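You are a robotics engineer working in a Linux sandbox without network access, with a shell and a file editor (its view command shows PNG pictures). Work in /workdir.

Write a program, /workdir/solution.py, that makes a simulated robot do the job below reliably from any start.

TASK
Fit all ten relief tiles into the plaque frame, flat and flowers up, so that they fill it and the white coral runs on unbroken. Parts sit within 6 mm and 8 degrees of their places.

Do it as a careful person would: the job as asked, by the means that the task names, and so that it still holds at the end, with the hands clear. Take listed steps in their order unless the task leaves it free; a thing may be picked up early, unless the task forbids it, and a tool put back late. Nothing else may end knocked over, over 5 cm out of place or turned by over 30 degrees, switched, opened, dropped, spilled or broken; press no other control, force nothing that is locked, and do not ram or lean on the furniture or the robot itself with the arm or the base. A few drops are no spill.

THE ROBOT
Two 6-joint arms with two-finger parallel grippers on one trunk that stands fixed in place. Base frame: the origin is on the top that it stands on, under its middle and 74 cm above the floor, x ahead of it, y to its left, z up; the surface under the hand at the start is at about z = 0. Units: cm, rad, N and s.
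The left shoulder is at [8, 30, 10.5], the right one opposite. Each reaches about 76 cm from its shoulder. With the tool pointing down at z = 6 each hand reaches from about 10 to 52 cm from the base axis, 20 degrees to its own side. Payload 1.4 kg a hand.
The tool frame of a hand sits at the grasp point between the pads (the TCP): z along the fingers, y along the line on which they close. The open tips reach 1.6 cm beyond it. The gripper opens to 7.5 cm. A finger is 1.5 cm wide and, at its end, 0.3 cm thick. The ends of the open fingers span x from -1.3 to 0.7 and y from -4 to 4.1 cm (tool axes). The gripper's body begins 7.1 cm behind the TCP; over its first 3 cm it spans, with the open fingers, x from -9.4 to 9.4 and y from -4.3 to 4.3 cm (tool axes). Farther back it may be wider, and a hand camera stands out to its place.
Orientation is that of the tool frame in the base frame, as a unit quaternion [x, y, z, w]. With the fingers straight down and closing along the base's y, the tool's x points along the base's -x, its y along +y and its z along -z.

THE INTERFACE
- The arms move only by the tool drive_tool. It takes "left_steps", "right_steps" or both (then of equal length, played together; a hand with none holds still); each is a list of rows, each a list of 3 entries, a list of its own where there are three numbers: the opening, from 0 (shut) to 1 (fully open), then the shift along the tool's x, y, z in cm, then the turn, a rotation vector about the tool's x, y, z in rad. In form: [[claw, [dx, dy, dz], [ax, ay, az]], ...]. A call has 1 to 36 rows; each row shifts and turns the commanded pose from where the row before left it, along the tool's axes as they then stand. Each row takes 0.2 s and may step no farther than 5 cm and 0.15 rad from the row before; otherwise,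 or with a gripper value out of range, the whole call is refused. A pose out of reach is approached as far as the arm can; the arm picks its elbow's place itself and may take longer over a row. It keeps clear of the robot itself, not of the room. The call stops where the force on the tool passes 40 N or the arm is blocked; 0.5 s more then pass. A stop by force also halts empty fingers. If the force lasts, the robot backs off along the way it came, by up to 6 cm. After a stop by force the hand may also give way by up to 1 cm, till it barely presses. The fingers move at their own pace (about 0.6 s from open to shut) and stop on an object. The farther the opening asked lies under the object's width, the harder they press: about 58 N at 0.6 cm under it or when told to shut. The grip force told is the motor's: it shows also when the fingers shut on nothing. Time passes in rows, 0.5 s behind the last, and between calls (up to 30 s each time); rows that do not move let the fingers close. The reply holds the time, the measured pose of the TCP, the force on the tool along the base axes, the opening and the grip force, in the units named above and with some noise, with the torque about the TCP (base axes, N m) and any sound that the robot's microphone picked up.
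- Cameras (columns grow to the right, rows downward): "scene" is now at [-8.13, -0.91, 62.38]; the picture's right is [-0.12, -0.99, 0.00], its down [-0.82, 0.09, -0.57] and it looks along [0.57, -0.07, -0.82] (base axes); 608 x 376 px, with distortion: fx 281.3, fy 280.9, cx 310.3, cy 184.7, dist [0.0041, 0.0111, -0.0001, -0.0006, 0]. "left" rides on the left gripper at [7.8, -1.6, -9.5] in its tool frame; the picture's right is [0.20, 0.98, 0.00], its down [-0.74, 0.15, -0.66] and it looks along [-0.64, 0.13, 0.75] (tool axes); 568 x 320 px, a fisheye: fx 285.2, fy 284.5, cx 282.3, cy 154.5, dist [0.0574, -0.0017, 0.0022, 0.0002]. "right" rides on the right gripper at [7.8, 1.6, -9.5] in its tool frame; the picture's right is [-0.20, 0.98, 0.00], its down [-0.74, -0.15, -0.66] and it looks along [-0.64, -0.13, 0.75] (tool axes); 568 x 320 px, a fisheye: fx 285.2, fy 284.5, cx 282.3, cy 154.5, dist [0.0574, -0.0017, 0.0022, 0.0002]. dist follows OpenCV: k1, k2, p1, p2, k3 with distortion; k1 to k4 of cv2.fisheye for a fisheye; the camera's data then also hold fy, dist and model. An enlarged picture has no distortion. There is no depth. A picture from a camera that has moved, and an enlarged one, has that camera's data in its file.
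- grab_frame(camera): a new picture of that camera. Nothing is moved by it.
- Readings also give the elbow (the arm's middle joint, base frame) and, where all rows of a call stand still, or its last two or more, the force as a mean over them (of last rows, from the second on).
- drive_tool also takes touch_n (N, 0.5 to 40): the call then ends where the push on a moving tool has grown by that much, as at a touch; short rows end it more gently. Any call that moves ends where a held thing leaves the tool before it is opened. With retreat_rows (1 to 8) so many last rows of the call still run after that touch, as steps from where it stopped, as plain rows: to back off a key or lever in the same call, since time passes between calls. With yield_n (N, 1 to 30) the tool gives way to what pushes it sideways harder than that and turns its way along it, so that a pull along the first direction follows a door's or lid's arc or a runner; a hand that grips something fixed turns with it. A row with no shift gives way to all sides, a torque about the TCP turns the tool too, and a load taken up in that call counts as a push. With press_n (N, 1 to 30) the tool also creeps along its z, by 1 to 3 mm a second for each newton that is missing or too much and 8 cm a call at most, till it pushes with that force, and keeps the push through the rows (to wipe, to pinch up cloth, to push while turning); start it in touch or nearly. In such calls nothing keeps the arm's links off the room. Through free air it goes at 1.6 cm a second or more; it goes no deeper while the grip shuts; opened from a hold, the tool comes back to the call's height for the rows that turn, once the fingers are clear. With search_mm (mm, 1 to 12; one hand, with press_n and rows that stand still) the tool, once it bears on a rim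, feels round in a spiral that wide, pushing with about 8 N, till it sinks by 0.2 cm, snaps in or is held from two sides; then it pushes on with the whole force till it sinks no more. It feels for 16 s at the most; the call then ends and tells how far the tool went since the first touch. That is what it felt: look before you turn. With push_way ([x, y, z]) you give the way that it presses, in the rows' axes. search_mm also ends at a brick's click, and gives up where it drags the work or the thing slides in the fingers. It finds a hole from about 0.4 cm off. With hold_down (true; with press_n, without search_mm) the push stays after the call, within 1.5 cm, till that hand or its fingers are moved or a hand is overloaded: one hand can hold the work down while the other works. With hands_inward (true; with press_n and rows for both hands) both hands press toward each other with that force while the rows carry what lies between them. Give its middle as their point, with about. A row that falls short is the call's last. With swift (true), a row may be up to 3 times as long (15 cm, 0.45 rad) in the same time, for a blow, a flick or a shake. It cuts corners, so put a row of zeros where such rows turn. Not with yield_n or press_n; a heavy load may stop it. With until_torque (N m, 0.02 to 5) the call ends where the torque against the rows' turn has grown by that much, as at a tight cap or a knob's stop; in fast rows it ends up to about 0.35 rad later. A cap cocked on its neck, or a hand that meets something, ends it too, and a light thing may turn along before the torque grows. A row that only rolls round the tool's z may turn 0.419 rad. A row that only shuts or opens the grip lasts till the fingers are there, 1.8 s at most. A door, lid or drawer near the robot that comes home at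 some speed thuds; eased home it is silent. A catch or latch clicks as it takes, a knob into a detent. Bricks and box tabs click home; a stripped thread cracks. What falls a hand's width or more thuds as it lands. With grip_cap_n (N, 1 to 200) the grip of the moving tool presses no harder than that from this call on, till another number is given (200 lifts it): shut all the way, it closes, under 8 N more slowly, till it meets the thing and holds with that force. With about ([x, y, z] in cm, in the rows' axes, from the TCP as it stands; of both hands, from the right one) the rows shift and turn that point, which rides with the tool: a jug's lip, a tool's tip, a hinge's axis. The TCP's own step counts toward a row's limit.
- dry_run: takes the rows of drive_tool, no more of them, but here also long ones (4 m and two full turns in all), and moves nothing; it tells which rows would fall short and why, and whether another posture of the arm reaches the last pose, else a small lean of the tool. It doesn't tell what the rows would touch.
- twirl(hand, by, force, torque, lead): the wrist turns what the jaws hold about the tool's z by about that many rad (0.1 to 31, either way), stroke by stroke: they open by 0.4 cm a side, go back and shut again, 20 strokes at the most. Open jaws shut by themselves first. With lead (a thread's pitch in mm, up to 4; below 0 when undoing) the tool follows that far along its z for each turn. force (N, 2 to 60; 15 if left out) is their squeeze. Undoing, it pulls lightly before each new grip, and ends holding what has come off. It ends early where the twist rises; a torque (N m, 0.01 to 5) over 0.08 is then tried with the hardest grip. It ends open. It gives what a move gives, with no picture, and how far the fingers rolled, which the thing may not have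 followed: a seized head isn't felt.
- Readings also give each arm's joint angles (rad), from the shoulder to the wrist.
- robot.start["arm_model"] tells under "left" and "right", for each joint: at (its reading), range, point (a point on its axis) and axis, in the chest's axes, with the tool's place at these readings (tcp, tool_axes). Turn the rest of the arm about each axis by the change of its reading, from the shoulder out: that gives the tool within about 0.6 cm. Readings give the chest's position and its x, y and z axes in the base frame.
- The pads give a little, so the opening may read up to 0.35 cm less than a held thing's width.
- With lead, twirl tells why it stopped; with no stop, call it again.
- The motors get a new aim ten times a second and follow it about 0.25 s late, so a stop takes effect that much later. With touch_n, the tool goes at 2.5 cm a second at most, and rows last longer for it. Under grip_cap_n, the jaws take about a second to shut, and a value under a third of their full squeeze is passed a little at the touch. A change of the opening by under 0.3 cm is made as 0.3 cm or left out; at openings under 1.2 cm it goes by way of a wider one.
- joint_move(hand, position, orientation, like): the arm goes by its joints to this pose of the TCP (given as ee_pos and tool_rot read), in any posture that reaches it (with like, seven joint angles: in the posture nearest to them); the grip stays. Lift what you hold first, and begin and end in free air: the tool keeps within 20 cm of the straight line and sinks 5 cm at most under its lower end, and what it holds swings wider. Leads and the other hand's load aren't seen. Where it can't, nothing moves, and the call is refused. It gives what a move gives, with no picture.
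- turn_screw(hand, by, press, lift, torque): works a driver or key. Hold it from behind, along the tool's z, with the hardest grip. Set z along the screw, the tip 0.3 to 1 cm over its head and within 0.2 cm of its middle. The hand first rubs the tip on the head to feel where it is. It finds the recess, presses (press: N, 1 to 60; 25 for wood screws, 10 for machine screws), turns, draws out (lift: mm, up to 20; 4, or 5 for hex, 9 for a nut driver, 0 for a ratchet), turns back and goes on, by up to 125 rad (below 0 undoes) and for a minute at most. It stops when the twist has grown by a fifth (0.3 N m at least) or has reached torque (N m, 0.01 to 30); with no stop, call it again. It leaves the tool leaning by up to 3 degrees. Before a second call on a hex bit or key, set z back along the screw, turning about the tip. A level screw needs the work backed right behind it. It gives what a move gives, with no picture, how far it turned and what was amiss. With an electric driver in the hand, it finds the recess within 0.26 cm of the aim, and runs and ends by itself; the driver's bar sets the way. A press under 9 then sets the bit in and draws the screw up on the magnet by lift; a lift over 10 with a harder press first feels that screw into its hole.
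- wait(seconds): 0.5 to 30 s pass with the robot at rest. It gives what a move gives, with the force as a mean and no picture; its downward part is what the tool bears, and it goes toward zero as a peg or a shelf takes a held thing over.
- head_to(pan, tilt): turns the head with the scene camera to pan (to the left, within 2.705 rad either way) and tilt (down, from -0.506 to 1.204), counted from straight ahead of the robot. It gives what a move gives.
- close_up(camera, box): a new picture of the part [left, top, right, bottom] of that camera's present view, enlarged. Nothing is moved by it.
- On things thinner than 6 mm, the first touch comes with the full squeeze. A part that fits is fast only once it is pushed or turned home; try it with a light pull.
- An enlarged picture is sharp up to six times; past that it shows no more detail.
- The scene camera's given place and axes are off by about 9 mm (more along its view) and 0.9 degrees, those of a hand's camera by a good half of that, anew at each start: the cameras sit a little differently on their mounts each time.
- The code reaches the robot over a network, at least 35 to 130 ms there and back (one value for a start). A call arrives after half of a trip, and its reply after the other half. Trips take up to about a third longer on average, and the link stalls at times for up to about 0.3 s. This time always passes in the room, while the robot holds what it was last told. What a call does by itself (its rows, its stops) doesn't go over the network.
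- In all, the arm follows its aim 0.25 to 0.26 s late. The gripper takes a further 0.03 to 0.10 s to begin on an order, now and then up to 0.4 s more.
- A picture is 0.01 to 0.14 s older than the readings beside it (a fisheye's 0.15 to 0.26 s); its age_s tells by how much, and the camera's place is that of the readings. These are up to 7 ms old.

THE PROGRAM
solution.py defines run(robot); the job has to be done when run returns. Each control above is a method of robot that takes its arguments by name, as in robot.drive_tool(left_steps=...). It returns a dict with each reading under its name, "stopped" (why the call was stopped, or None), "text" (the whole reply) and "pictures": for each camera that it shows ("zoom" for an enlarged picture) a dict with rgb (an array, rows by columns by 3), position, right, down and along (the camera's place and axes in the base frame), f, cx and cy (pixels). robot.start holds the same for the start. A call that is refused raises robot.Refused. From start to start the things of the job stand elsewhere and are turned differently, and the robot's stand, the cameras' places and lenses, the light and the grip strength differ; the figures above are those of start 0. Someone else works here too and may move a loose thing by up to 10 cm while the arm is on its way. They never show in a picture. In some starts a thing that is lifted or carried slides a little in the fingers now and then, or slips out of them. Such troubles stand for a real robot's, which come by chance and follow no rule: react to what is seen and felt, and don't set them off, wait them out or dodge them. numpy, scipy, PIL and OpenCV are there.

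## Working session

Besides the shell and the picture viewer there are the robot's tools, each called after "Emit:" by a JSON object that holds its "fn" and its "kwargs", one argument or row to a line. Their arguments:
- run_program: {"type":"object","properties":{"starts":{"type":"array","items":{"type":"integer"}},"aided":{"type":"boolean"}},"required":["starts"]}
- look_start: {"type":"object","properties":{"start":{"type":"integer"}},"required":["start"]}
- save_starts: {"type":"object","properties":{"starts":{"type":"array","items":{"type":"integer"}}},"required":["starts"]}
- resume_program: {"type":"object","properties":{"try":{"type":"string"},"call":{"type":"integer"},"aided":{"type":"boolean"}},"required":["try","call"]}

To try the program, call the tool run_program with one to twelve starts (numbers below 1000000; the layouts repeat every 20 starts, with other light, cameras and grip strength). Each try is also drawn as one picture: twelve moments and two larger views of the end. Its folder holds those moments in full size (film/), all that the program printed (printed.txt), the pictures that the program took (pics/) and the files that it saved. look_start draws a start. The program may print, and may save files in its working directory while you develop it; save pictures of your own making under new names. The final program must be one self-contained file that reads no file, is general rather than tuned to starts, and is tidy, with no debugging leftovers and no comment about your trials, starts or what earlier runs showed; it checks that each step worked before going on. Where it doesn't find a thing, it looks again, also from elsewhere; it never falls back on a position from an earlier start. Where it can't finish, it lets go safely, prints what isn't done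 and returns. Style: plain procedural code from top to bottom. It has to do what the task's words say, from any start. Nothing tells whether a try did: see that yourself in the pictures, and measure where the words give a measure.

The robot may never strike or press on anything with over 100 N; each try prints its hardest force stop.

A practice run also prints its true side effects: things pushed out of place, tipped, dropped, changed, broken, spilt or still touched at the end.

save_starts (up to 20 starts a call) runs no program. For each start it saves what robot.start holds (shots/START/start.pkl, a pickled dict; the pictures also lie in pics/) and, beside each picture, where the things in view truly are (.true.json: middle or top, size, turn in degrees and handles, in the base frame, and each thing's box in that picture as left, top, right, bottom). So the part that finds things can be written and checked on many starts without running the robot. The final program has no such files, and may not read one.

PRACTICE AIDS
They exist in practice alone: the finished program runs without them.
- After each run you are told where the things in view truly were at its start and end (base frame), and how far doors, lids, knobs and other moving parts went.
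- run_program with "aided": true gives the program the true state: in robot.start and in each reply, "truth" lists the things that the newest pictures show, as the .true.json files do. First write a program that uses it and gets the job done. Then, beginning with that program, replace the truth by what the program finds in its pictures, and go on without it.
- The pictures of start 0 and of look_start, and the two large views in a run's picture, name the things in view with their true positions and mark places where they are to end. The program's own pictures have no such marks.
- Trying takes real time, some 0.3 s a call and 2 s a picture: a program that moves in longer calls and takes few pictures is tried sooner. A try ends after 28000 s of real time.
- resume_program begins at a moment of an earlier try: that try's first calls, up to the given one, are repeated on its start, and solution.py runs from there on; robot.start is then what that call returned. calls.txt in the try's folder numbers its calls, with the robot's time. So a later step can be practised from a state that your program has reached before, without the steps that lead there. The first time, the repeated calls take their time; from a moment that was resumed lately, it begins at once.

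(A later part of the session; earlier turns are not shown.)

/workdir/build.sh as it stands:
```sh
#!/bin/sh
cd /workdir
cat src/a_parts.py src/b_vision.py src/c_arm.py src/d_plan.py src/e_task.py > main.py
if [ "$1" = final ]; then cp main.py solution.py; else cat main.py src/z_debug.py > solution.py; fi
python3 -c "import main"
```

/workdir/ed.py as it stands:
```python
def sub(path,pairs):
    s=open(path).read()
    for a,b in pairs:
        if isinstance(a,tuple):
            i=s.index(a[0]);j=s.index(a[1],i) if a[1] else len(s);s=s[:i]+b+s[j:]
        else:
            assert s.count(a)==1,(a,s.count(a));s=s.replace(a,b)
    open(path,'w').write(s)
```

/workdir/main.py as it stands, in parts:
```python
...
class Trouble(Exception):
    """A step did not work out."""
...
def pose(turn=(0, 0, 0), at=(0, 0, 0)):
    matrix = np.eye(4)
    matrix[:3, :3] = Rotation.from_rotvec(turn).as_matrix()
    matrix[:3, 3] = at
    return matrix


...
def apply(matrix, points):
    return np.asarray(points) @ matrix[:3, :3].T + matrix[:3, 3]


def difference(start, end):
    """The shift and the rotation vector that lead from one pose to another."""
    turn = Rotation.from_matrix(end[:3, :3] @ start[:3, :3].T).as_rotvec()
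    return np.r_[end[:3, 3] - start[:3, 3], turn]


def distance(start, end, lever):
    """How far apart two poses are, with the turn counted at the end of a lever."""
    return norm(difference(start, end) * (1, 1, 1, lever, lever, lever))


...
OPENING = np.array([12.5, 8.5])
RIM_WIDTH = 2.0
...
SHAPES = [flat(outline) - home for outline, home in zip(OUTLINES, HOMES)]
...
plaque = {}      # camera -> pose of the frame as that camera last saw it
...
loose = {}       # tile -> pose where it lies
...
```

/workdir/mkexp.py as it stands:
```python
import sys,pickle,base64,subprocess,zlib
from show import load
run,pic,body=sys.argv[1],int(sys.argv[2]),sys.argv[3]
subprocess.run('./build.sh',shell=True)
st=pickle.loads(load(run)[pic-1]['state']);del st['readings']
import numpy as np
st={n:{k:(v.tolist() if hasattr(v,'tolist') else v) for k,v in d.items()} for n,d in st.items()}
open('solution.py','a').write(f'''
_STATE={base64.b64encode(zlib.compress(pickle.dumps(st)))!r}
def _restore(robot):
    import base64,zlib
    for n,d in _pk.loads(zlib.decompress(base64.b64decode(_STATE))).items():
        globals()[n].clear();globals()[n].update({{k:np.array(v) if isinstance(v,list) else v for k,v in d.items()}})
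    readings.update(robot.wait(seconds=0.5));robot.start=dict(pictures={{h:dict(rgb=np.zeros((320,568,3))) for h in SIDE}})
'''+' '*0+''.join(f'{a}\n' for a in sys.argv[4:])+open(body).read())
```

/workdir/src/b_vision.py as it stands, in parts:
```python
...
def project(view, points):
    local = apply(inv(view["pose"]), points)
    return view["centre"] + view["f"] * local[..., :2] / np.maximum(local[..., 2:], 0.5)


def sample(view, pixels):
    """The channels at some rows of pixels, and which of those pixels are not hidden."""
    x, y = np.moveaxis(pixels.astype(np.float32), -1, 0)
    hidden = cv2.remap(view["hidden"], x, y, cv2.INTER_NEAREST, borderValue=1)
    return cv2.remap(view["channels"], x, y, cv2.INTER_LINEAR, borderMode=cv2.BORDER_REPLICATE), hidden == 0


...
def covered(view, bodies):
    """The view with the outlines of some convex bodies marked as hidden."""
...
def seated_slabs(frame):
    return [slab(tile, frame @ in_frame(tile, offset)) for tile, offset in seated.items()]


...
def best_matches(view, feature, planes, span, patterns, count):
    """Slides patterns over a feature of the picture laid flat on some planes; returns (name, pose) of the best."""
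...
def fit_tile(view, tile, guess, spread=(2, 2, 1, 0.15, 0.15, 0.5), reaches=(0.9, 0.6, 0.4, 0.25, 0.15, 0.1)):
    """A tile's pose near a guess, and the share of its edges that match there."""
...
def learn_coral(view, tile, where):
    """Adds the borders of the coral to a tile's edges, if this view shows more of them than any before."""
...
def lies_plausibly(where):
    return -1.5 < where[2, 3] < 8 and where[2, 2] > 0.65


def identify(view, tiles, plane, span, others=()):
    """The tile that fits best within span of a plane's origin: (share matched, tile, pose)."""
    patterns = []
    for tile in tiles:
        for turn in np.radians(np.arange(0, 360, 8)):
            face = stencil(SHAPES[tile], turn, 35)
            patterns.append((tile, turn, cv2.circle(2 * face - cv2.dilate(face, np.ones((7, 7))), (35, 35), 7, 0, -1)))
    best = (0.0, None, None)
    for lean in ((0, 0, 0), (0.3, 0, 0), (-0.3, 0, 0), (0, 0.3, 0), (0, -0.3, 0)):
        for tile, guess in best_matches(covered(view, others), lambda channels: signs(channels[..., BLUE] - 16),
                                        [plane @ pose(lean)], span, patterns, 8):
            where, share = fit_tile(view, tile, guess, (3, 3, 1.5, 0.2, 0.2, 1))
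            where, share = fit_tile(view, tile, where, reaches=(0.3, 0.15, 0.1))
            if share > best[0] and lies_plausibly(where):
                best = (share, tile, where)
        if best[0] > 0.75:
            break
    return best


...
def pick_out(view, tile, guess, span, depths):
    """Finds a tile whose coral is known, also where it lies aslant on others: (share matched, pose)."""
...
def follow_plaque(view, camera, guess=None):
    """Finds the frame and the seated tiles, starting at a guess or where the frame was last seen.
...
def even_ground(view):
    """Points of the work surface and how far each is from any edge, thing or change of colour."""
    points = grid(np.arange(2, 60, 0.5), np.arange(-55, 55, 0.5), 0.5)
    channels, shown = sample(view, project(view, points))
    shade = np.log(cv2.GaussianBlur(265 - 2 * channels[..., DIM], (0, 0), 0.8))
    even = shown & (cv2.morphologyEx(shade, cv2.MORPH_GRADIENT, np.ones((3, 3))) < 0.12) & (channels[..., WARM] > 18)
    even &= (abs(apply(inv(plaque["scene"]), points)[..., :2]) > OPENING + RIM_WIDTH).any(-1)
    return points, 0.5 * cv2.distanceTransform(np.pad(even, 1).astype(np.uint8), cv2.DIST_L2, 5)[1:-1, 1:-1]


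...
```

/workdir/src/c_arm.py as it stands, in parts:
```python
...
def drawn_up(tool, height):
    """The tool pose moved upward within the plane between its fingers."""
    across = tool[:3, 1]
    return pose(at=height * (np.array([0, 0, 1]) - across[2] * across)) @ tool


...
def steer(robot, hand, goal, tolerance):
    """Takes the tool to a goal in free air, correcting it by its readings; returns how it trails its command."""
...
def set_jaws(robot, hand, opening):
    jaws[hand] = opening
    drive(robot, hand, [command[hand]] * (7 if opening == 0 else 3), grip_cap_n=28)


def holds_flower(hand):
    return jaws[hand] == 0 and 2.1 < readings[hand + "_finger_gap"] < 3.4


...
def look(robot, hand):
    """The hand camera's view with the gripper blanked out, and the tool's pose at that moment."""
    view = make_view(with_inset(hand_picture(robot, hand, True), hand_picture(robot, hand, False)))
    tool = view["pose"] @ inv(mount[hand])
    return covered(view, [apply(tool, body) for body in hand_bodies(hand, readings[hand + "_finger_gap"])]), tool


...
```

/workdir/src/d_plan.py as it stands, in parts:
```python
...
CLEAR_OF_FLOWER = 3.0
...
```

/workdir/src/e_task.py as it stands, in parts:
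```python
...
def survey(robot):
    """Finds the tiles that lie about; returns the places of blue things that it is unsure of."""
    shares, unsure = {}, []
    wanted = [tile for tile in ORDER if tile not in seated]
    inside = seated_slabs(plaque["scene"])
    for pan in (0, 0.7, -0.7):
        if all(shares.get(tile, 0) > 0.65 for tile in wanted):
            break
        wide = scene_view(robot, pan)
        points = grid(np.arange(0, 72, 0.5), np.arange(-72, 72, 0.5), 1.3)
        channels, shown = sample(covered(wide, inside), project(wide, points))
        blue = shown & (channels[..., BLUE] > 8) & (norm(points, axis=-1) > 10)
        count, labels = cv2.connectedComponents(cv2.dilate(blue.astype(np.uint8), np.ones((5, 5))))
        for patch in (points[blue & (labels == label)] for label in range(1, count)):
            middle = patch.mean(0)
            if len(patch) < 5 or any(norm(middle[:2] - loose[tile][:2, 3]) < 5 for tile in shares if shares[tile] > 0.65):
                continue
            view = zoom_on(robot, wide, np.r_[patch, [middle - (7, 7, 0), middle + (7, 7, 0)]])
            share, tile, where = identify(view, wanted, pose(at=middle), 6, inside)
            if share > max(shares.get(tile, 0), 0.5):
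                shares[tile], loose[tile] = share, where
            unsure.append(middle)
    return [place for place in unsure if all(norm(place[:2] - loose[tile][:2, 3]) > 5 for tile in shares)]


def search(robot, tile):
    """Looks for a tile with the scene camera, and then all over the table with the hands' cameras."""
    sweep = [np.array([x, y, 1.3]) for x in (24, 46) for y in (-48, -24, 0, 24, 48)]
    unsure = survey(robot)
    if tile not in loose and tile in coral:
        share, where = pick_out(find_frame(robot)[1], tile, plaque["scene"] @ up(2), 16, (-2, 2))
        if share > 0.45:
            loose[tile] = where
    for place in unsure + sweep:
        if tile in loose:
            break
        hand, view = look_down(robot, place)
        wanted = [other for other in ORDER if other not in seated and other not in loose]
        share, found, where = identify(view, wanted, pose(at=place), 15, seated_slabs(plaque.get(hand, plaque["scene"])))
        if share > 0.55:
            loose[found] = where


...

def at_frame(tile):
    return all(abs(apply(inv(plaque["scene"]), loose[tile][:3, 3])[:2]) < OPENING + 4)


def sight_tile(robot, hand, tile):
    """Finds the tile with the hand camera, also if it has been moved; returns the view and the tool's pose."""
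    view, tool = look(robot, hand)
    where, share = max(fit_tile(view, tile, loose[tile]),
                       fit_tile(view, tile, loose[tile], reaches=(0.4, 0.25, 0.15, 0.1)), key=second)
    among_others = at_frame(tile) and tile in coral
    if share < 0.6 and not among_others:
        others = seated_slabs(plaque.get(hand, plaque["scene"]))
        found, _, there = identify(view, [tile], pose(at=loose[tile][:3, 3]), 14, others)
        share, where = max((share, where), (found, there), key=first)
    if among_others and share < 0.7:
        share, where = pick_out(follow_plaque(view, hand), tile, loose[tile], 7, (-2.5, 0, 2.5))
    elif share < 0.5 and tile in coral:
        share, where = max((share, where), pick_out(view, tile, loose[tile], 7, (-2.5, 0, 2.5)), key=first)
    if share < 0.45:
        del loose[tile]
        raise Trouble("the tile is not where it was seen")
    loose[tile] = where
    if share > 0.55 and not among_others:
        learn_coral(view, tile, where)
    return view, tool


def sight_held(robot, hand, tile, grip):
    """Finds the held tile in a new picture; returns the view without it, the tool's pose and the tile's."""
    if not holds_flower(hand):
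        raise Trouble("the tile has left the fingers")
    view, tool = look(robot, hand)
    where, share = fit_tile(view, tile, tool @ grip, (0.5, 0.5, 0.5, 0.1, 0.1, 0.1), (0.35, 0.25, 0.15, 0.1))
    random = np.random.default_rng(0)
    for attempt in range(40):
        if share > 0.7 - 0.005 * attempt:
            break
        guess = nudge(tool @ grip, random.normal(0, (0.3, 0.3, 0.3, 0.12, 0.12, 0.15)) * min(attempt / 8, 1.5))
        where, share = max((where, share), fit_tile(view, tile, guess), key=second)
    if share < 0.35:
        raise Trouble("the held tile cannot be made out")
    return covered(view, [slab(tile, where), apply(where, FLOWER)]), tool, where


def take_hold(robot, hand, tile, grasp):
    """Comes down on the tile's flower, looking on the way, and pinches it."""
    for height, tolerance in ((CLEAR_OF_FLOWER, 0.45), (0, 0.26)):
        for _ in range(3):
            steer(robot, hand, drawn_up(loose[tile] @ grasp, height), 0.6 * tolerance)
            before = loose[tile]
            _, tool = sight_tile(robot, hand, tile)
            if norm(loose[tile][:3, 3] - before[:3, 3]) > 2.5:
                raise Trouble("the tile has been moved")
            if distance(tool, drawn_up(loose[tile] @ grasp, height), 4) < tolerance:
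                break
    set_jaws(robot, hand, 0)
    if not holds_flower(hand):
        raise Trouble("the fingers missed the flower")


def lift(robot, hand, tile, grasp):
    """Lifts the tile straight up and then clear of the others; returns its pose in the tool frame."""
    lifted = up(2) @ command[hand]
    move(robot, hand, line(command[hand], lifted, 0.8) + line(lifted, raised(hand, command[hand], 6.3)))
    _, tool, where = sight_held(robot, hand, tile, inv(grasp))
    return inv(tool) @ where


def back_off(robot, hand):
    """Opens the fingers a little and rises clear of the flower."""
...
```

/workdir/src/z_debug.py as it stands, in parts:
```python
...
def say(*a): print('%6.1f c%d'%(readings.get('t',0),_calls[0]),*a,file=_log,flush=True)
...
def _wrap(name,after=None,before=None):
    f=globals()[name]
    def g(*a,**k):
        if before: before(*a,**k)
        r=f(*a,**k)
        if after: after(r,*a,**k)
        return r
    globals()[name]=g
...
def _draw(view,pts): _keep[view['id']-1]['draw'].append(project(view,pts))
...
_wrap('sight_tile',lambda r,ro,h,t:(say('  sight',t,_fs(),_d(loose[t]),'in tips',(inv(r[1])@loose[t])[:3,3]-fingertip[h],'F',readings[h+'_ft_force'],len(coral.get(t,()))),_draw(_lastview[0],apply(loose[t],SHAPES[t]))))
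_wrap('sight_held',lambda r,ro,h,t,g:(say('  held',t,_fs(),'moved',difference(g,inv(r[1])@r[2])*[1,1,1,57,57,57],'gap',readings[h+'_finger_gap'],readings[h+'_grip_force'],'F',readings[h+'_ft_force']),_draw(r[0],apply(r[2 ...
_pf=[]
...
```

```bash
cd /workdir && cp -r src src_v3 && cat > /tmp/e.py <<'EOF'
from ed import sub
sub('src/b_vision.py',[
('''def identify(view, tiles, plane, span, others=()):
    """The tile that fits best within span of a plane's origin: (share matched, tile, pose)."""
''','''def near_opening(frame, points, margin):
    return (abs(apply(inv(frame), points)[..., :2]) < OPENING + margin).all(-1)


def identify(view, tiles, plane, span, frame):
    """The tile that fits best within span of a plane's origin, but for seated ones: (share matched, tile, pose)."""
'''),
('''    best = (0.0, None, None)
    for lean in''','''    best, masked = (0.0, None, None), covered(view, seated_slabs(frame))
    for lean in'''),
('best_matches(covered(view, others), lambda','best_matches(masked, lambda'),
('''            if share > best[0] and lies_plausibly(where):
''','''            if share > best[0] and lies_plausibly(where) and not (seated and near_opening(frame, where[:3, 3], 0)):
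'''),
('''    even &= (abs(apply(inv(plaque["scene"]), points)[..., :2]) > OPENING + RIM_WIDTH).any(-1)
''','''    even &= ~near_opening(plaque["scene"], points, RIM_WIDTH)
'''),
])
sub('src/e_task.py',[
('''    inside = seated_slabs(plaque["scene"])
''',''),
('''        channels, shown = sample(covered(wide, inside), project(wide, points))
''','''        channels, shown = sample(wide, project(wide, points))
        shown &= ~near_opening(plaque["scene"], points, 1.5) | (not seated)
'''),
('pose(at=middle), 6, inside)','pose(at=middle), 6, plaque["scene"])'),
('15, seated_slabs(plaque.get(hand, plaque["scene"])))','15, plaque.get(hand, plaque["scene"]))'),
(('def at_frame(tile):','def sight_held'),'''def at_frame(tile):
    return near_opening(plaque["scene"], loose[tile][:3, 3], 4)


def refit_loose(view, tile):
    """The pose near its last known one at which a view shows a loose tile, and the share matched."""
    return max(fit_tile(view, tile, loose[tile]), fit_tile(view, tile, loose[tile], reaches=(0.4, 0.25, 0.15, 0.1)),
               key=second)


def sight_tile(robot, hand, tile):
    """Finds the tile with the hand camera, also if it has been moved; returns the view and the tool's pose."""
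    view, tool = look(robot, hand)
    where, share = refit_loose(view, tile)
    among_others = at_frame(tile) and tile in coral
    if share < 0.6 and not among_others:
        found, _, there = identify(view, [tile], pose(at=loose[tile][:3, 3]), 14, plaque.get(hand, plaque["scene"]))
        share, where = max((share, where), (found, there), key=first)
    if among_others and share < 0.7:
        share, where = pick_out(follow_plaque(view, hand), tile, loose[tile], 7, (-2.5, 0, 2.5))
    elif share < 0.5 and tile in coral:
        share, where = max((share, where), pick_out(view, tile, loose[tile], 7, (-2.5, 0, 2.5)), key=first)
    if share < 0.45:
        del loose[tile]
        raise Trouble("the tile is not where it was seen")
    loose[tile] = where
    if share > 0.55 and not among_others:
        learn_coral(view, tile, where)
    return view, tool


'''),
(('def take_hold','def lift'),'''def take_hold(robot, hand, tile, grasp):
    """Comes down on the tile's flower, looking on the way, and pinches it."""
    for _ in range(3):
        before = loose[tile]
        steer(robot, hand, drawn_up(before @ grasp, CLEAR_OF_FLOWER), 0.27)
        _, tool = sight_tile(robot, hand, tile)
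        if norm(loose[tile][:3, 3] - before[:3, 3]) > 2.5:
            raise Trouble("the tile has been moved")
        if distance(tool, drawn_up(loose[tile] @ grasp, CLEAR_OF_FLOWER), 4) < 0.45:
            break
    for _ in range(3):
        steer(robot, hand, loose[tile] @ grasp, 0.16)
        view, tool = look(robot, hand)
        where, share = refit_loose(view, tile)
        if share < 0.5 or distance(where, loose[tile], 4) > 1.5:
            break
        loose[tile] = where
        if distance(tool, where @ grasp, 4) < 0.26:
            break
    set_jaws(robot, hand, 0)
    if not holds_flower(hand):
        raise Trouble("the fingers missed the flower")


'''),
])
sub('src/z_debug.py',[("_wrap('sight_held'","_wrap('refit_loose',lambda r,v,t:(say('    refit',t,'p%d %.2f'%(v['id'],r[1]),difference(loose[t],r[0])*[1,1,1,57,57,57]),_draw(v,apply(r[0],SHAPES[t]))))\n_wrap('sight_held'")])
EOF
python3 /tmp/e.py 2>&1 || PYTHONPATH=. python3 /tmp/e.py; python3 mkexp.py 010_start3 180 x_drop.py "HAND,TILE,SEED,N='left',3,2,7" && echo ok
```

```text
ok
```

```bash
cd /workdir && grep -n "near_opening\|refit_loose" src/*.py | cut -c1-150; python3 -m pyflakes main.py 2>&1 | head
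```

```text
src/b_vision.py:202:def near_opening(frame, points, margin):
src/b_vision.py:219:            if share > best[0] and lies_plausibly(where) and not (seated and near_opening(frame, where[:3, 3], 0)):
src/b_vision.py:384:    even &= ~near_opening(plaque["scene"], points, RIM_WIDTH)
src/e_task.py:66:        shown &= ~near_opening(plaque["scene"], points, 1.5) | (not seated)
src/e_task.py:113:    return near_opening(plaque["scene"], loose[tile][:3, 3], 4)
src/e_task.py:116:def refit_loose(view, tile):
src/e_task.py:125:    where, share = refit_loose(view, tile)
src/e_task.py:173:        where, share = refit_loose(view, tile)
src/z_debug.py:37:_wrap('refit_loose',lambda r,v,t:(say('    refit',t,'p%d %.2f'%(v['id'],r[1]),difference(loose[t],r[0])*[1,1,1,57,57,57]),_draw(v,ap
python3.13: No module named pyflakes
```

Emit:
{"fn": "resume_program", "kwargs": {
  "try": "010_start3",
  "call": 581
}}

```text
start 3: the program ran to its end; ended at 1156 s after 174 calls; force stops 0; side effects: none; picture: runs/015_start3/film.png
truly, at the start (base frame, cm): plaque frame middle [35.0, 6.0, 1.2], turned -90.0 degrees; relief tile middle [23.3, 43.9, 2.4], turned -6.0 degrees; relief tile middle [23.8, 29.1, 2.2], turned -114.0 degrees; relief tile middle [37.0, 35.0, 2.4], turned -65.0 degrees; relief tile middle [36.1, 53.2, 1.2], turned 101.0 degrees; relief tile middle [54.0, 28.6, 2.1], turned -178.0 degrees; relief tile middle [20.6, -17.9, 2.2], turned 44.0 degrees; relief tile middle [18.8, -36.0, 2.4], turned -96.0 degrees; relief tile middle [32.8, -27.3, 2.4], turned -128.0 degrees; relief tile middle [51.4, -20.5, 2.0], turned 112.0 degrees; relief tile middle [49.2, -39.3, 1.8], turned -15.0 degrees; second tile board middle [34.3, -25.2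, 0.5], turned -86.0 degrees; tile board middle [36.0, 36.0, 0.5], turned -90.0 degrees
truly, at the end (base frame, cm): plaque frame middle [35.0, 6.0, 1.2], turned -90.0 degrees; relief tile middle [30.2, 1.8, 2.6], turned -90.0 degrees; relief tile middle [39.5, 15.2, 2.4], turned -90.0 degrees; relief tile middle [33.7, 6.7, 2.6], turned -90.0 degrees; relief tile middle [30.9, -3.5, 2.4], turned -90.0 degrees; relief tile middle [38.6, 10.5, 2.6], turned -90.0 degrees; relief tile middle [29.5, 9.8, 2.4], turned -90.0 degrees; relief tile middle [39.0, -3.7, 2.6], turned -90.0 degrees; relief tile middle [31.4, 14.6, 2.6], turned -90.0 degrees; relief tile middle [40.6, 5.3, 2.6], turned -90.0 degrees; relief tile middle [38.6, 1.2, 2.4], turned -90.0 degrees
```

```bash
cd /workdir && grep -n "DROP\|RECOV\|TROUBLE\|GAVE\|STOP\|SEATED\|END\|PRINT\|FELL" runs/015_start3/log.txt | cut -c1-200; sed -n '/ seat 3/,$p' runs/015_start3/log.txt | cut -c1-210
```

```text
1: 763.5 c5 DROP 0 [  28.01   11.34    3.      0.   -127.15] [ -6.67  -6.59   1.56   2.22 -38.35]
30: 827.7 c28 RECOVERED 0
31: 830.9 c30 DROP 1 [  35.4     1.01    3.      0.   -149.87] [  3.8    0.75   0.74   1.4  -61.07]
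53: 879.8 c53 RECOVERED 0
54: 882.6 c55 DROP 2 [  29.27    2.33    3.      0.   -156.39] [  4.05  -5.24   1.02   2.61 -67.03]
66: 901.8 c61 TROUBLE the tile lies otherwise than it seemed
88: 967.5 c83 RECOVERED 1
89: 972.6 c85 DROP 3 [ 38.8   11.79   3.     0.   -57.6 ] [-6.24  5.18  1.33  1.15 31.62]
107:1000.4 c98 RECOVERED 0
108:1003.5 c100 DROP 4 [  37.77   -2.61    3.      0.   -104.9 ] [  7.97   1.69   1.11   2.16 -16.3 ]
118:1043.9 c109 TROUBLE the tile lies otherwise than it seemed
137:1092.1 c128 RECOVERED 1
138:1095.6 c130 DROP 5 [ 40.27   5.85   3.     0.   -69.79] [-1.36  5.24  1.18  2.61 19.24]
156:1120.2 c143 RECOVERED 0
183:1141.2 c167 SEATED 3 1:[-0.24  0.14 -0.94] 7:[-0.2   0.11  0.38] 5:[0.03 0.12 0.36] 4:[0.02 0.12 0.23] 8:[0.03 0.14 0.29] 2:[-0.07  0.05  0.44] 0:[0.25 0.08 0.03] 9:[0.12 0.07 0.57] 6:[-0.   -0.06
215:1153.8 c174 END [0, 1, 2, 3, 4, 5, 6, 7, 8, 9]
1120.2 c143 seat 3 left [-0.88  0.62  1.34  1.12  0.09  1.25]
1122.3 c146   held 3 p38 share 0.71/1 moved [ 0.01  0.   -0.04  0.1  -0.18 -0.05] gap 2.7 25.3 F [-2.7, 1.8, -1.9]
1122.3 c146   plaque p38 left 0.68/3 [35.05  4.85  1.7 ] [-2.76 -0.9   0.99] 1:0.72 7:0.69 5:0.69 4:0.85 8:0.68 2:0.84 0:0.88 9:0.59 6:0.65
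1122.3 c146     lie 3 off [0.45 0.43 0.41] z 5.00..5.23 entry [0.01 0.1  0.  ] clear -0.40 of 0.07
1124.2 c147     steer 1 err [ 0.05 -0.05  0.1  -0.25  0.08  0.17] trail [ 0.21  0.32 -0.03 -0.09  0.1  -0.14]
1124.2 c149   held 3 p39 share 0.79/1 moved [ 0.01 -0.   -0.01 -0.05  0.4  -0.01] gap 2.7 24.9 F [1.6, -3.7, 0.0]
1124.2 c149   plaque p39 left 0.68/3 [35.    4.9   1.78] [-2.83 -0.9   1.16] 1:0.79 7:0.68 5:0.71 4:0.83 8:0.67 2:0.89 0:0.87 9:0.36 6:0.09
1124.2 c149     lie 3 off [ 0.06  0.01 -0.25] z 2.80..2.84 entry [0.   0.09 0.  ] clear 0.00 of 0.08
1131.0 c155     steer 6 err [ 0.12 -0.13  0.21 -0.36 -0.1   0.1 ] trail [ 0.28  0.26 -0.02  0.04  0.33  0.31]
1131.0 c157   held 3 p40 share 0.84/1 moved [ 0.   -0.   -0.    0.03 -0.   -0.01] gap 2.7 25.0 F [2.3, -3.1, -0.1]
1131.0 c157   plaque p40 left 0.68/3 [34.88  4.9   1.79] [-2.75 -1.05  0.99] 1:0.77 7:0.66 5:0.72 4:0.83 8:0.79 2:0.88 0:0.88 9:0.74 6:0.40
1131.0 c157     lie 3 off [-0.15  0.05  0.16] z 1.10..1.15 entry [0.   0.09 0.  ] clear -0.08 of 0.08
1134.5 c158     press 0.08
1134.5 c160   held 3 p41 share 0.81/1 moved [-0.    0.    0.01 -0.16 -0.01 -0.05] gap 2.7 25.2 F [1.3, -1.8, -1.6]
1134.5 c160   plaque p41 left 0.72/2 [34.86  5.    1.7 ] [-2.58 -1.11  0.96] 1:0.80 7:0.68 5:0.73 4:0.80 8:0.83 2:0.89 0:0.88 9:0.85 6:0.92
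1134.5 c160     lie 3 off [0.09 0.07 0.18] z 0.61..0.65 entry [0.   0.09 0.  ] clear -0.03 of 0.08
1137.9 c161     press 0.15000000000000002
1137.9 c163   held 3 p42 share 0.96/1 moved [ 0.02  0.    0.01  0.25  0.37 -0.06] gap 2.7 25.1 F [2.1, -2.4, 1.7]
1137.9 c163   plaque p42 left 0.71/1 [34.87  5.05  1.68] [-2.72 -1.    0.96] 1:0.72 7:0.67 5:0.73 4:0.79 8:0.83 2:0.89 0:0.89 9:0.80 6:0.94
1137.9 c163     lie 3 off [0.04 0.05 0.21] z -0.01..0.08 entry [-0.01  0.08 -0.  ] clear 0.03 of 0.09
1141.2 c167   plaque p43 left 0.77/1 [34.99  5.03  1.69] [-2.73 -1.01  1.12] 1:0.80 7:0.73 5:0.73 4:0.80 8:0.81 2:0.88 0:0.88 9:0.87 6:0.90 3:0.95
1141.2 c167     lie 3 off [0.04 0.03 0.01] z -0.04..-0.02 entry [-0.03  0.1  -0.  ] clear 0.04 of 0.11
1141.2 c167     lie 3 off [0.05 0.02 0.01] z -0.01..0.01 entry [-0.03  0.1  -0.  ] clear 0.03 of 0.11
1141.2 c167   home left 3 p43 share 0.95/1 True
1141.2 c167     lie 3 off [0.04 0.03 0.01] z -0.04..-0.02 entry [-0.03  0.1  -0.  ] clear 0.04 of 0.11
1141.2 c167   judge left 3 p43 share 0.95/1 OK
1141.2 c167 SEATED 3 1:[-0.24  0.14 -0.94] 7:[-0.2   0.11  0.38] 5:[0.03 0.12 0.36] 4:[0.02 0.12 0.23] 8:[0.03 0.14 0.29] 2:[-0.07  0.05  0.44] 0:[0.25 0.08 0.03] 9:[0.12 0.07 0.57] 6:[-0.   -0.06  0.14] 3:[0.0
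1153.8 c174   plaque p45 scene 0.72/3 [36.71  7.63  3.  ] [ 0.7  -1.56 -0.39] 1:0.82 7:0.81 5:0.66 4:0.83 8:0.85 2:0.59 0:0.81 9:0.81 6:0.83 3:0.87
1153.8 c174     lie 1 off [-0.06 -0.09  0.18] z 0.33..0.34 entry [-0.02  0.02  0.  ] clear -0.06 of 0.06
1153.8 c174     lie 1 off [-0.16  0.18  0.18] z -0.02..0.00 entry [-0.02  0.02  0.  ] clear -0.11 of 0.06
1153.8 c174   home scene 1 p45 share 0.95/1 True
1153.8 c174     lie 7 off [-0.23  0.21  0.15] z -0.22..-0.16 entry [0. 0. 0.] clear -0.16 of 0.08
1153.8 c174     lie 7 off [-0.18  0.09  0.15] z -0.03..0.04 entry [0. 0. 0.] clear -0.11 of 0.08
1153.8 c174   home scene 7 p45 share 0.95/2 True
1153.8 c174     lie 5 off [ 0.05 -0.07  1.28] z 0.05..0.39 entry [-0.18  0.09  0.  ] clear -0.10 of 0.17
1153.8 c174     lie 5 off [0.02 0.04 1.28] z -0.13..0.21 entry [-0.18  0.09  0.  ] clear 0.01 of 0.17
1153.8 c174   home scene 5 p45 share 0.95/3 True
1153.8 c174     lie 4 off [0.05 0.17 0.42] z -0.01..0.03 entry [-0.12 -0.02  0.  ] clear -0.09 of 0.10
1153.8 c174     lie 4 off [0.05 0.19 0.42] z -0.02..0.01 entry [-0.12 -0.02  0.  ] clear -0.11 of 0.10
1153.8 c174   home scene 4 p45 share 0.95/4 True
1153.8 c174     lie 8 off [0.02 0.31 0.32] z -0.03..-0.01 entry [0.   0.02 0.38] clear -0.26 of 0.03
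1153.8 c174     lie 8 off [0.02 0.3  0.32] z -0.01..0.01 entry [0.   0.02 0.38] clear -0.25 of 0.03
1153.8 c174   home scene 8 p45 share 0.95/5 True
1153.8 c174     lie 2 off [-0.13  0.4  -0.01] z -0.58..-0.38 entry [-0.08  0.06  0.27] clear -0.14 of 0.14
1153.8 c174     lie 2 off [-0.06  0.05 -0.01] z -0.07..0.12 entry [-0.08  0.06  0.27] clear 0.12 of 0.14
1153.8 c174   home scene 2 p45 share 0.95/6 True
1153.8 c174     lie 0 off [0.04 0.3  0.03] z -0.48..-0.42 entry [-0.02  0.08  0.  ] clear -0.07 of 0.16
1153.8 c174     lie 0 off [0.06 0.02 0.03] z -0.02..0.04 entry [-0.02  0.08  0.  ] clear 0.10 of 0.16
1153.8 c174   home scene 0 p45 share 0.95/7 True
1153.8 c174     lie 9 off [-0.11  0.3   0.41] z -0.35..-0.24 entry [ 0.04 -0.03  0.  ] clear -0.23 of 0.11
1153.8 c174     lie 9 off [-0.1   0.08  0.41] z -0.05..0.05 entry [ 0.04 -0.03  0.  ] clear -0.01 of 0.11
1153.8 c174   home scene 9 p45 share 0.95/8 True
1153.8 c174     lie 6 off [ 0.06 -0.22  0.2 ] z 0.31..0.46 entry [-0.01 -0.01  0.  ] clear -0.09 of 0.09
1153.8 c174     lie 6 off [0.08 0.09 0.2 ] z -0.09..0.06 entry [-0.01 -0.01  0.  ] clear -0.02 of 0.09
1153.8 c174   home scene 6 p45 share 0.95/9 True
1153.8 c174     lie 3 off [0.06 0.11 0.18] z -0.13..-0.06 entry [-0.02  0.14  0.  ] clear 0.01 of 0.10
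1153.8 c174     lie 3 off [0.06 0.04 0.18] z -0.03..0.04 entry [-0.02  0.14  0.  ] clear 0.01 of 0.10
1153.8 c174   home scene 3 p45 share 0.95/10 True
1153.8 c174 END [0, 1, 2, 3, 4, 5, 6, 7, 8, 9]
```

View /workdir/runs/015_start3/film.png

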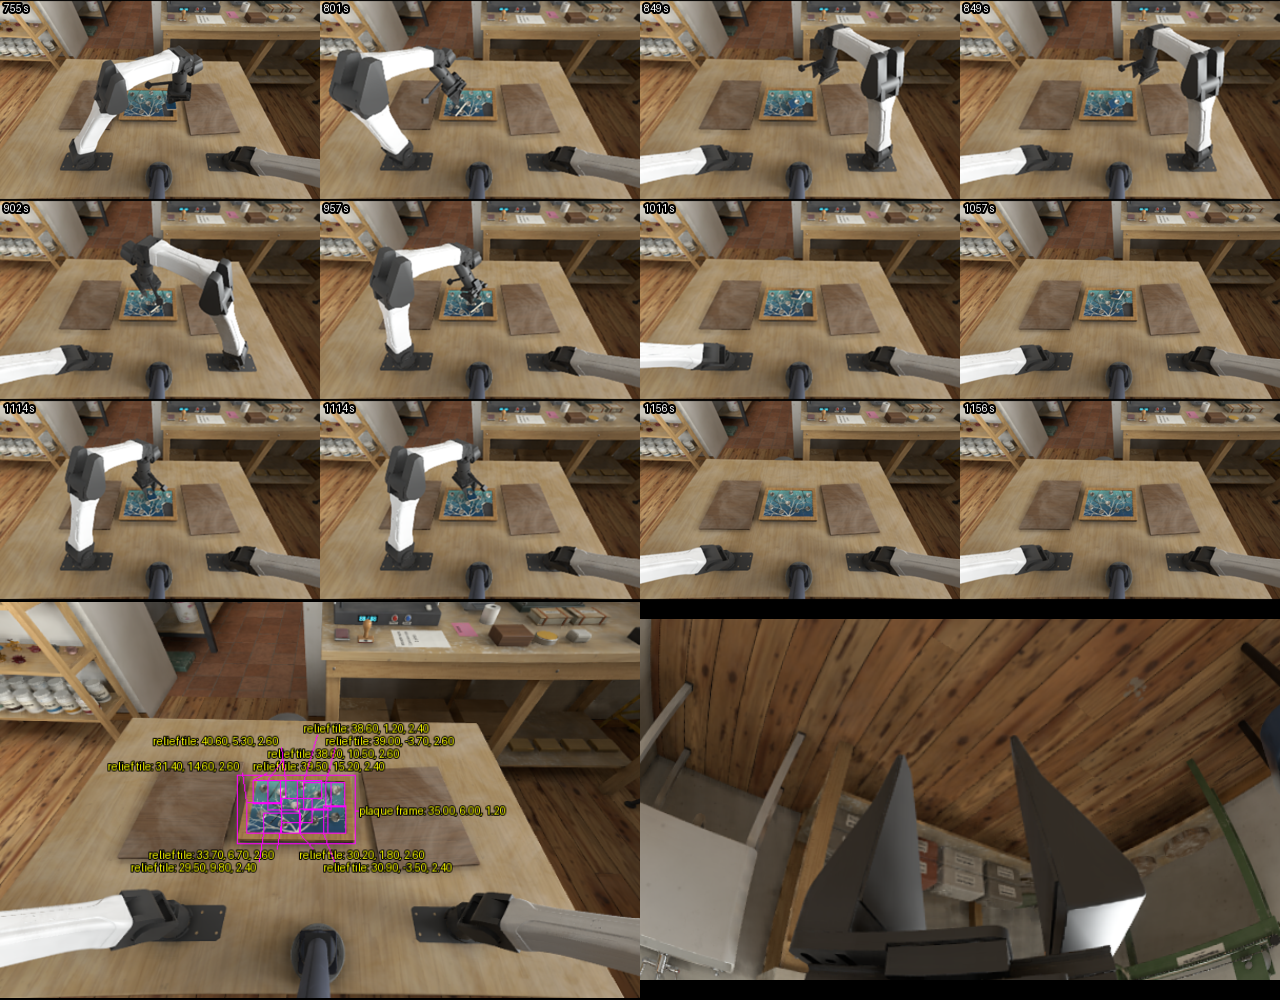

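```bash
cd /workdir && ls runs/015_start3 | head -20; ./build.sh; tail -3 solution.py; df -h . | tail -1; du -sh runs
```

```text
calls.txt
film
film.png
keep.pkl
log.txt
pics
printed.txt
solution.py
    try: _run(_R(robot))
    except Exception: say(_tb.format_exc());raise
    finally: _pk.dump(_keep,open('keep.pkl','wb'))
/dev/vda        252G  3.7G   78G   5% /
2.3G	runs
```

Emit:
{"fn": "run_program", "kwargs": {
  "starts": [6,11,12,13]
}}

```text
start 6: the program ran to its end; ended at 764 s after 635 calls; force stops 0; side effects: none; picture: runs/016_start6/film.png
truly, at the start (base frame, cm): plaque frame middle [35.0, 16.0, 1.2], turned -90.0 degrees; relief tile middle [26.6, 54.2, 2.4], turned 82.0 degrees; relief tile middle [26.0, 41.2, 2.2], turned -111.0 degrees; relief tile middle [38.8, 47.8, 2.4], turned -62.0 degrees; relief tile middle [55.4, 51.5, 1.9], turned 37.0 degrees; relief tile middle [56.9, 24.1, 1.4], turned -90.0 degrees; relief tile middle [21.3, -7.2, 2.2], turned 40.0 degrees; relief tile middle [19.9, -24.0, 2.4], turned -69.0 degrees; relief tile middle [32.9, -17.3, 2.4], turned -132.0 degrees; relief tile middle [55.2, -9.0, 1.4], turned -154.0 degrees; relief tile middle [32.6, -30.8, 1.8], turned -7.0 degrees; second tile board middle [34.4, -15.3, 0.5], turned -89.0 degrees; tile board middle [37.8, 48.8, 0.5], turned -87.0 degrees
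truly, at the end (base frame, cm): plaque frame middle [35.0, 16.0, 1.2], turned -90.0 degrees; relief tile middle [30.2, 12.1, 2.6], turned -90.0 degrees; relief tile middle [39.6, 25.2, 2.4], turned -90.0 degrees; relief tile middle [33.6, 16.7, 2.6], turned -90.0 degrees; relief tile middle [30.9, 6.6, 2.4], turned -90.0 degrees; relief tile middle [38.6, 20.9, 2.6], turned -90.0 degrees; relief tile middle [29.6, 20.0, 2.4], turned -90.0 degrees; relief tile middle [39.1, 6.3, 2.6], turned -90.0 degrees; relief tile middle [31.3, 24.6, 2.6], turned -90.0 degrees; relief tile middle [40.5, 15.2, 2.6], turned -89.0 degrees; relief tile middle [38.5, 11.2, 2.4], turned -90.0 degrees
Tile 4: stopped in row 11 (left hand): the held thing left the tool; the commanded pose is now the measured one.
Tile 4: stopped in row 6 (left hand): the held thing left the tool; the commanded pose is now the measured one.
Tile 4: stopped in row 10 (left hand): the held thing left the tool; the commanded pose is now the measured one.
All ten tiles lie flat in their places.

start 11: the program ran to its end; ended at 1021 s after 931 calls; force stops 10, the hardest at 52 N; side effects: none; picture: runs/016_start11/film.png
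truly, at the start (base frame, cm): plaque frame middle [35.0, 11.0, 1.2], turned -90.0 degrees; relief tile middle [26.9, 51.9, 2.4], turned -7.0 degrees; relief tile middle [23.8, 34.1, 2.2], turned -114.0 degrees; relief tile middle [37.0, 40.0, 2.4], turned -65.0 degrees; relief tile middle [38.3, 56.6, 1.7], turned 6.0 degrees; relief tile middle [55.0, 32.2, 2.0], turned -88.0 degrees; relief tile middle [22.4, -11.0, 2.2], turned 38.0 degrees; relief tile middle [17.2, -27.3, 1.9], turned -25.0 degrees; relief tile middle [33.5, -21.6, 2.4], turned -135.0 degrees; relief tile middle [54.7, -15.3, 1.8], turned -6.0 degrees; relief tile middle [33.3, -35.7, 1.7], turned 51.0 degrees; second tile board middle [35.1, -19.7, 0.5], turned -92.0 degrees; tile board middle [36.0, 41.0, 0.5], turned -90.0 degrees
truly, at the end (base frame, cm): plaque frame middle [35.0, 11.0, 1.2], turned -90.0 degrees; relief tile middle [30.2, 6.9, 2.6], turned -90.0 degrees; relief tile middle [39.5, 20.2, 2.4], turned -90.0 degrees; relief tile middle [33.6, 11.6, 2.6], turned -90.0 degrees; relief tile middle [30.9, 1.5, 2.4], turned -90.0 degrees; relief tile middle [38.4, 15.7, 2.6], turned -90.0 degrees; relief tile middle [29.5, 14.7, 2.4], turned -90.0 degrees; relief tile middle [39.2, 1.2, 2.6], turned -90.0 degrees; relief tile middle [31.4, 19.6, 2.6], turned -90.0 degrees; relief tile middle [40.5, 10.5, 2.6], turned -90.0 degrees; relief tile middle [38.7, 6.0, 2.4], turned -90.0 degrees
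Tile 5: stopped in row 4 (left hand): the force on the tool passed its limit at 50 N (the readings are from after the stop); the commanded pose is now the measured one.
Tile 5: stopped in row 3 (left hand): the force on the tool passed its limit at 52 N (the readings are from after the stop); the commanded pose is now the measured one.
Tile 5: stopped in row 4 (left hand): the force on the tool passed its limit at 50 N (the readings are from after the stop); the commanded pose is now the measured one.
Tile 5: stopped in row 3 (left hand): the force on the tool passed its limit at 51 N (the readings are from after the stop); the commanded pose is now the measured one.
Tile 5: stopped in row 4 (left hand): the force on the tool passed its limit at 52 N (the readings are from after the stop); the commanded pose is now the measured one.
Tile 5: stopped in row 3 (left hand): the force on the tool passed its limit at 49 N (the readings are from after the stop); the commanded pose is now the measured one.
Tile 5: stopped in row 3 (left hand): the force on the tool passed its limit at 49 N (the readings are from after the stop); the commanded pose is now the measured one.
Tile 5: stopped in row 3 (left hand): the force on the tool passed its limit at 50 N (the readings are from after the stop); the commanded pose is now the measured one.
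Tile 5: stopped in row 3 (left hand): the force on the tool passed its limit at 51 N (the readings are from after the stop); the commanded pose is now the measured one.
Tile 5: stopped in row 3 (left hand): the force on the tool passed its limit at 51 N (the readings are from after the stop); the commanded pose is now the measured one.
Tile 5: the tile does not go in.
All ten tiles lie flat in their places.

start 12: the program ran to its end; ended at 700 s after 668 calls; force stops 0; side effects: none; picture: runs/016_start12/film.png
truly, at the start (base frame, cm): plaque frame middle [35.0, 11.0, 1.2], turned -90.0 degrees; relief tile middle [17.2, 49.6, 1.9], turned 90.0 degrees; relief tile middle [23.8, 34.1, 2.2], turned -114.0 degrees; relief tile middle [37.0, 40.0, 2.4], turned -65.0 degrees; relief tile middle [56.5, 36.9, 1.2], turned 64.0 degrees; relief tile middle [54.8, 23.5, 1.4], turned -128.0 degrees; relief tile middle [23.0, -10.7, 2.2], turned 40.0 degrees; relief tile middle [30.8, -35.2, 1.7], turned 59.0 degrees; relief tile middle [34.4, -21.0, 2.4], turned -133.0 degrees; relief tile middle [56.8, -18.5, 1.7], turned 139.0 degrees; relief tile middle [52.1, -32.6, 2.0], turned -155.0 degrees; second tile board middle [36.0, -19.0, 0.5], turned -90.0 degrees; tile board middle [36.0, 41.0, 0.5], turned -90.0 degrees
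truly, at the end (base frame, cm): plaque frame middle [35.0, 11.0, 1.2], turned -90.0 degrees; relief tile middle [30.2, 7.1, 2.6], turned -90.0 degrees; relief tile middle [39.4, 20.2, 2.4], turned -90.0 degrees; relief tile middle [33.6, 11.7, 2.6], turned -90.0 degrees; relief tile middle [30.9, 1.6, 2.4], turned -90.0 degrees; relief tile middle [38.4, 15.8, 2.6], turned -90.0 degrees; relief tile middle [29.5, 14.9, 2.4], turned -90.0 degrees; relief tile middle [39.2, 1.2, 2.6], turned -90.0 degrees; relief tile middle [31.3, 19.6, 2.6], turned -90.0 degrees; relief tile middle [40.4, 10.3, 2.6], turned -90.0 degrees; relief tile middle [38.7, 6.0, 2.4], turned -90.0 degrees
All ten tiles lie flat in their places.

start 13: the program ran to its end; ended at 873 s after 740 calls; force stops 0; side effects: none; picture: runs/016_start13/film.png
truly, at the start (base frame, cm): plaque frame middle [35.0, 6.0, 1.2], turned -90.0 degrees; relief tile middle [24.9, 47.2, 2.4], turned 30.0 degrees; relief tile middle [23.3, 32.3, 2.2], turned -118.0 degrees; relief tile middle [36.8, 37.4, 2.4], turned -68.0 degrees; relief tile middle [47.6, 53.8, 1.7], turned 7.0 degrees; relief tile middle [55.6, 29.8, 1.4], turned 179.0 degrees; relief tile middle [23.0, -17.0, 2.2], turned 39.0 degrees; relief tile middle [18.6, -32.3, 2.1], turned -73.0 degrees; relief tile middle [34.4, -27.3, 2.4], turned -133.0 degrees; relief tile middle [55.9, 10.2, 1.4], turned 113.0 degrees; relief tile middle [54.2, -36.2, 1.9], turned -89.0 degrees; second tile board middle [36.0, -25.3, 0.5], turned -90.0 degrees; tile board middle [35.9, 38.5, 0.5], turned -93.0 degrees
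truly, at the end (base frame, cm): plaque frame middle [35.0, 6.0, 1.2], turned -90.0 degrees; relief tile middle [30.2, 2.0, 2.6], turned -90.0 degrees; relief tile middle [39.3, 15.2, 2.4], turned -90.0 degrees; relief tile middle [33.6, 6.6, 2.6], turned -90.0 degrees; relief tile middle [31.0, -3.3, 2.4], turned -90.0 degrees; relief tile middle [38.5, 10.6, 2.6], turned -90.0 degrees; relief tile middle [29.5, 9.8, 2.4], turned -90.0 degrees; relief tile middle [39.1, -3.6, 2.6], turned -90.0 degrees; relief tile middle [31.3, 14.5, 2.6], turned -90.0 degrees; relief tile middle [40.6, 5.3, 2.6], turned -90.0 degrees; relief tile middle [38.6, 1.2, 2.4], turned -90.0 degrees
Tile 3: stopped in row 10 (left hand): the held thing left the tool; the commanded pose is now the measured one.
Tile 3: stopped in row 11 (left hand): the held thing left the tool; the commanded pose is now the measured one.
Tile 3: stopped in row 26 (left hand): the held thing left the tool; the commanded pose is now the measured one.
All ten tiles lie flat in their places.
```

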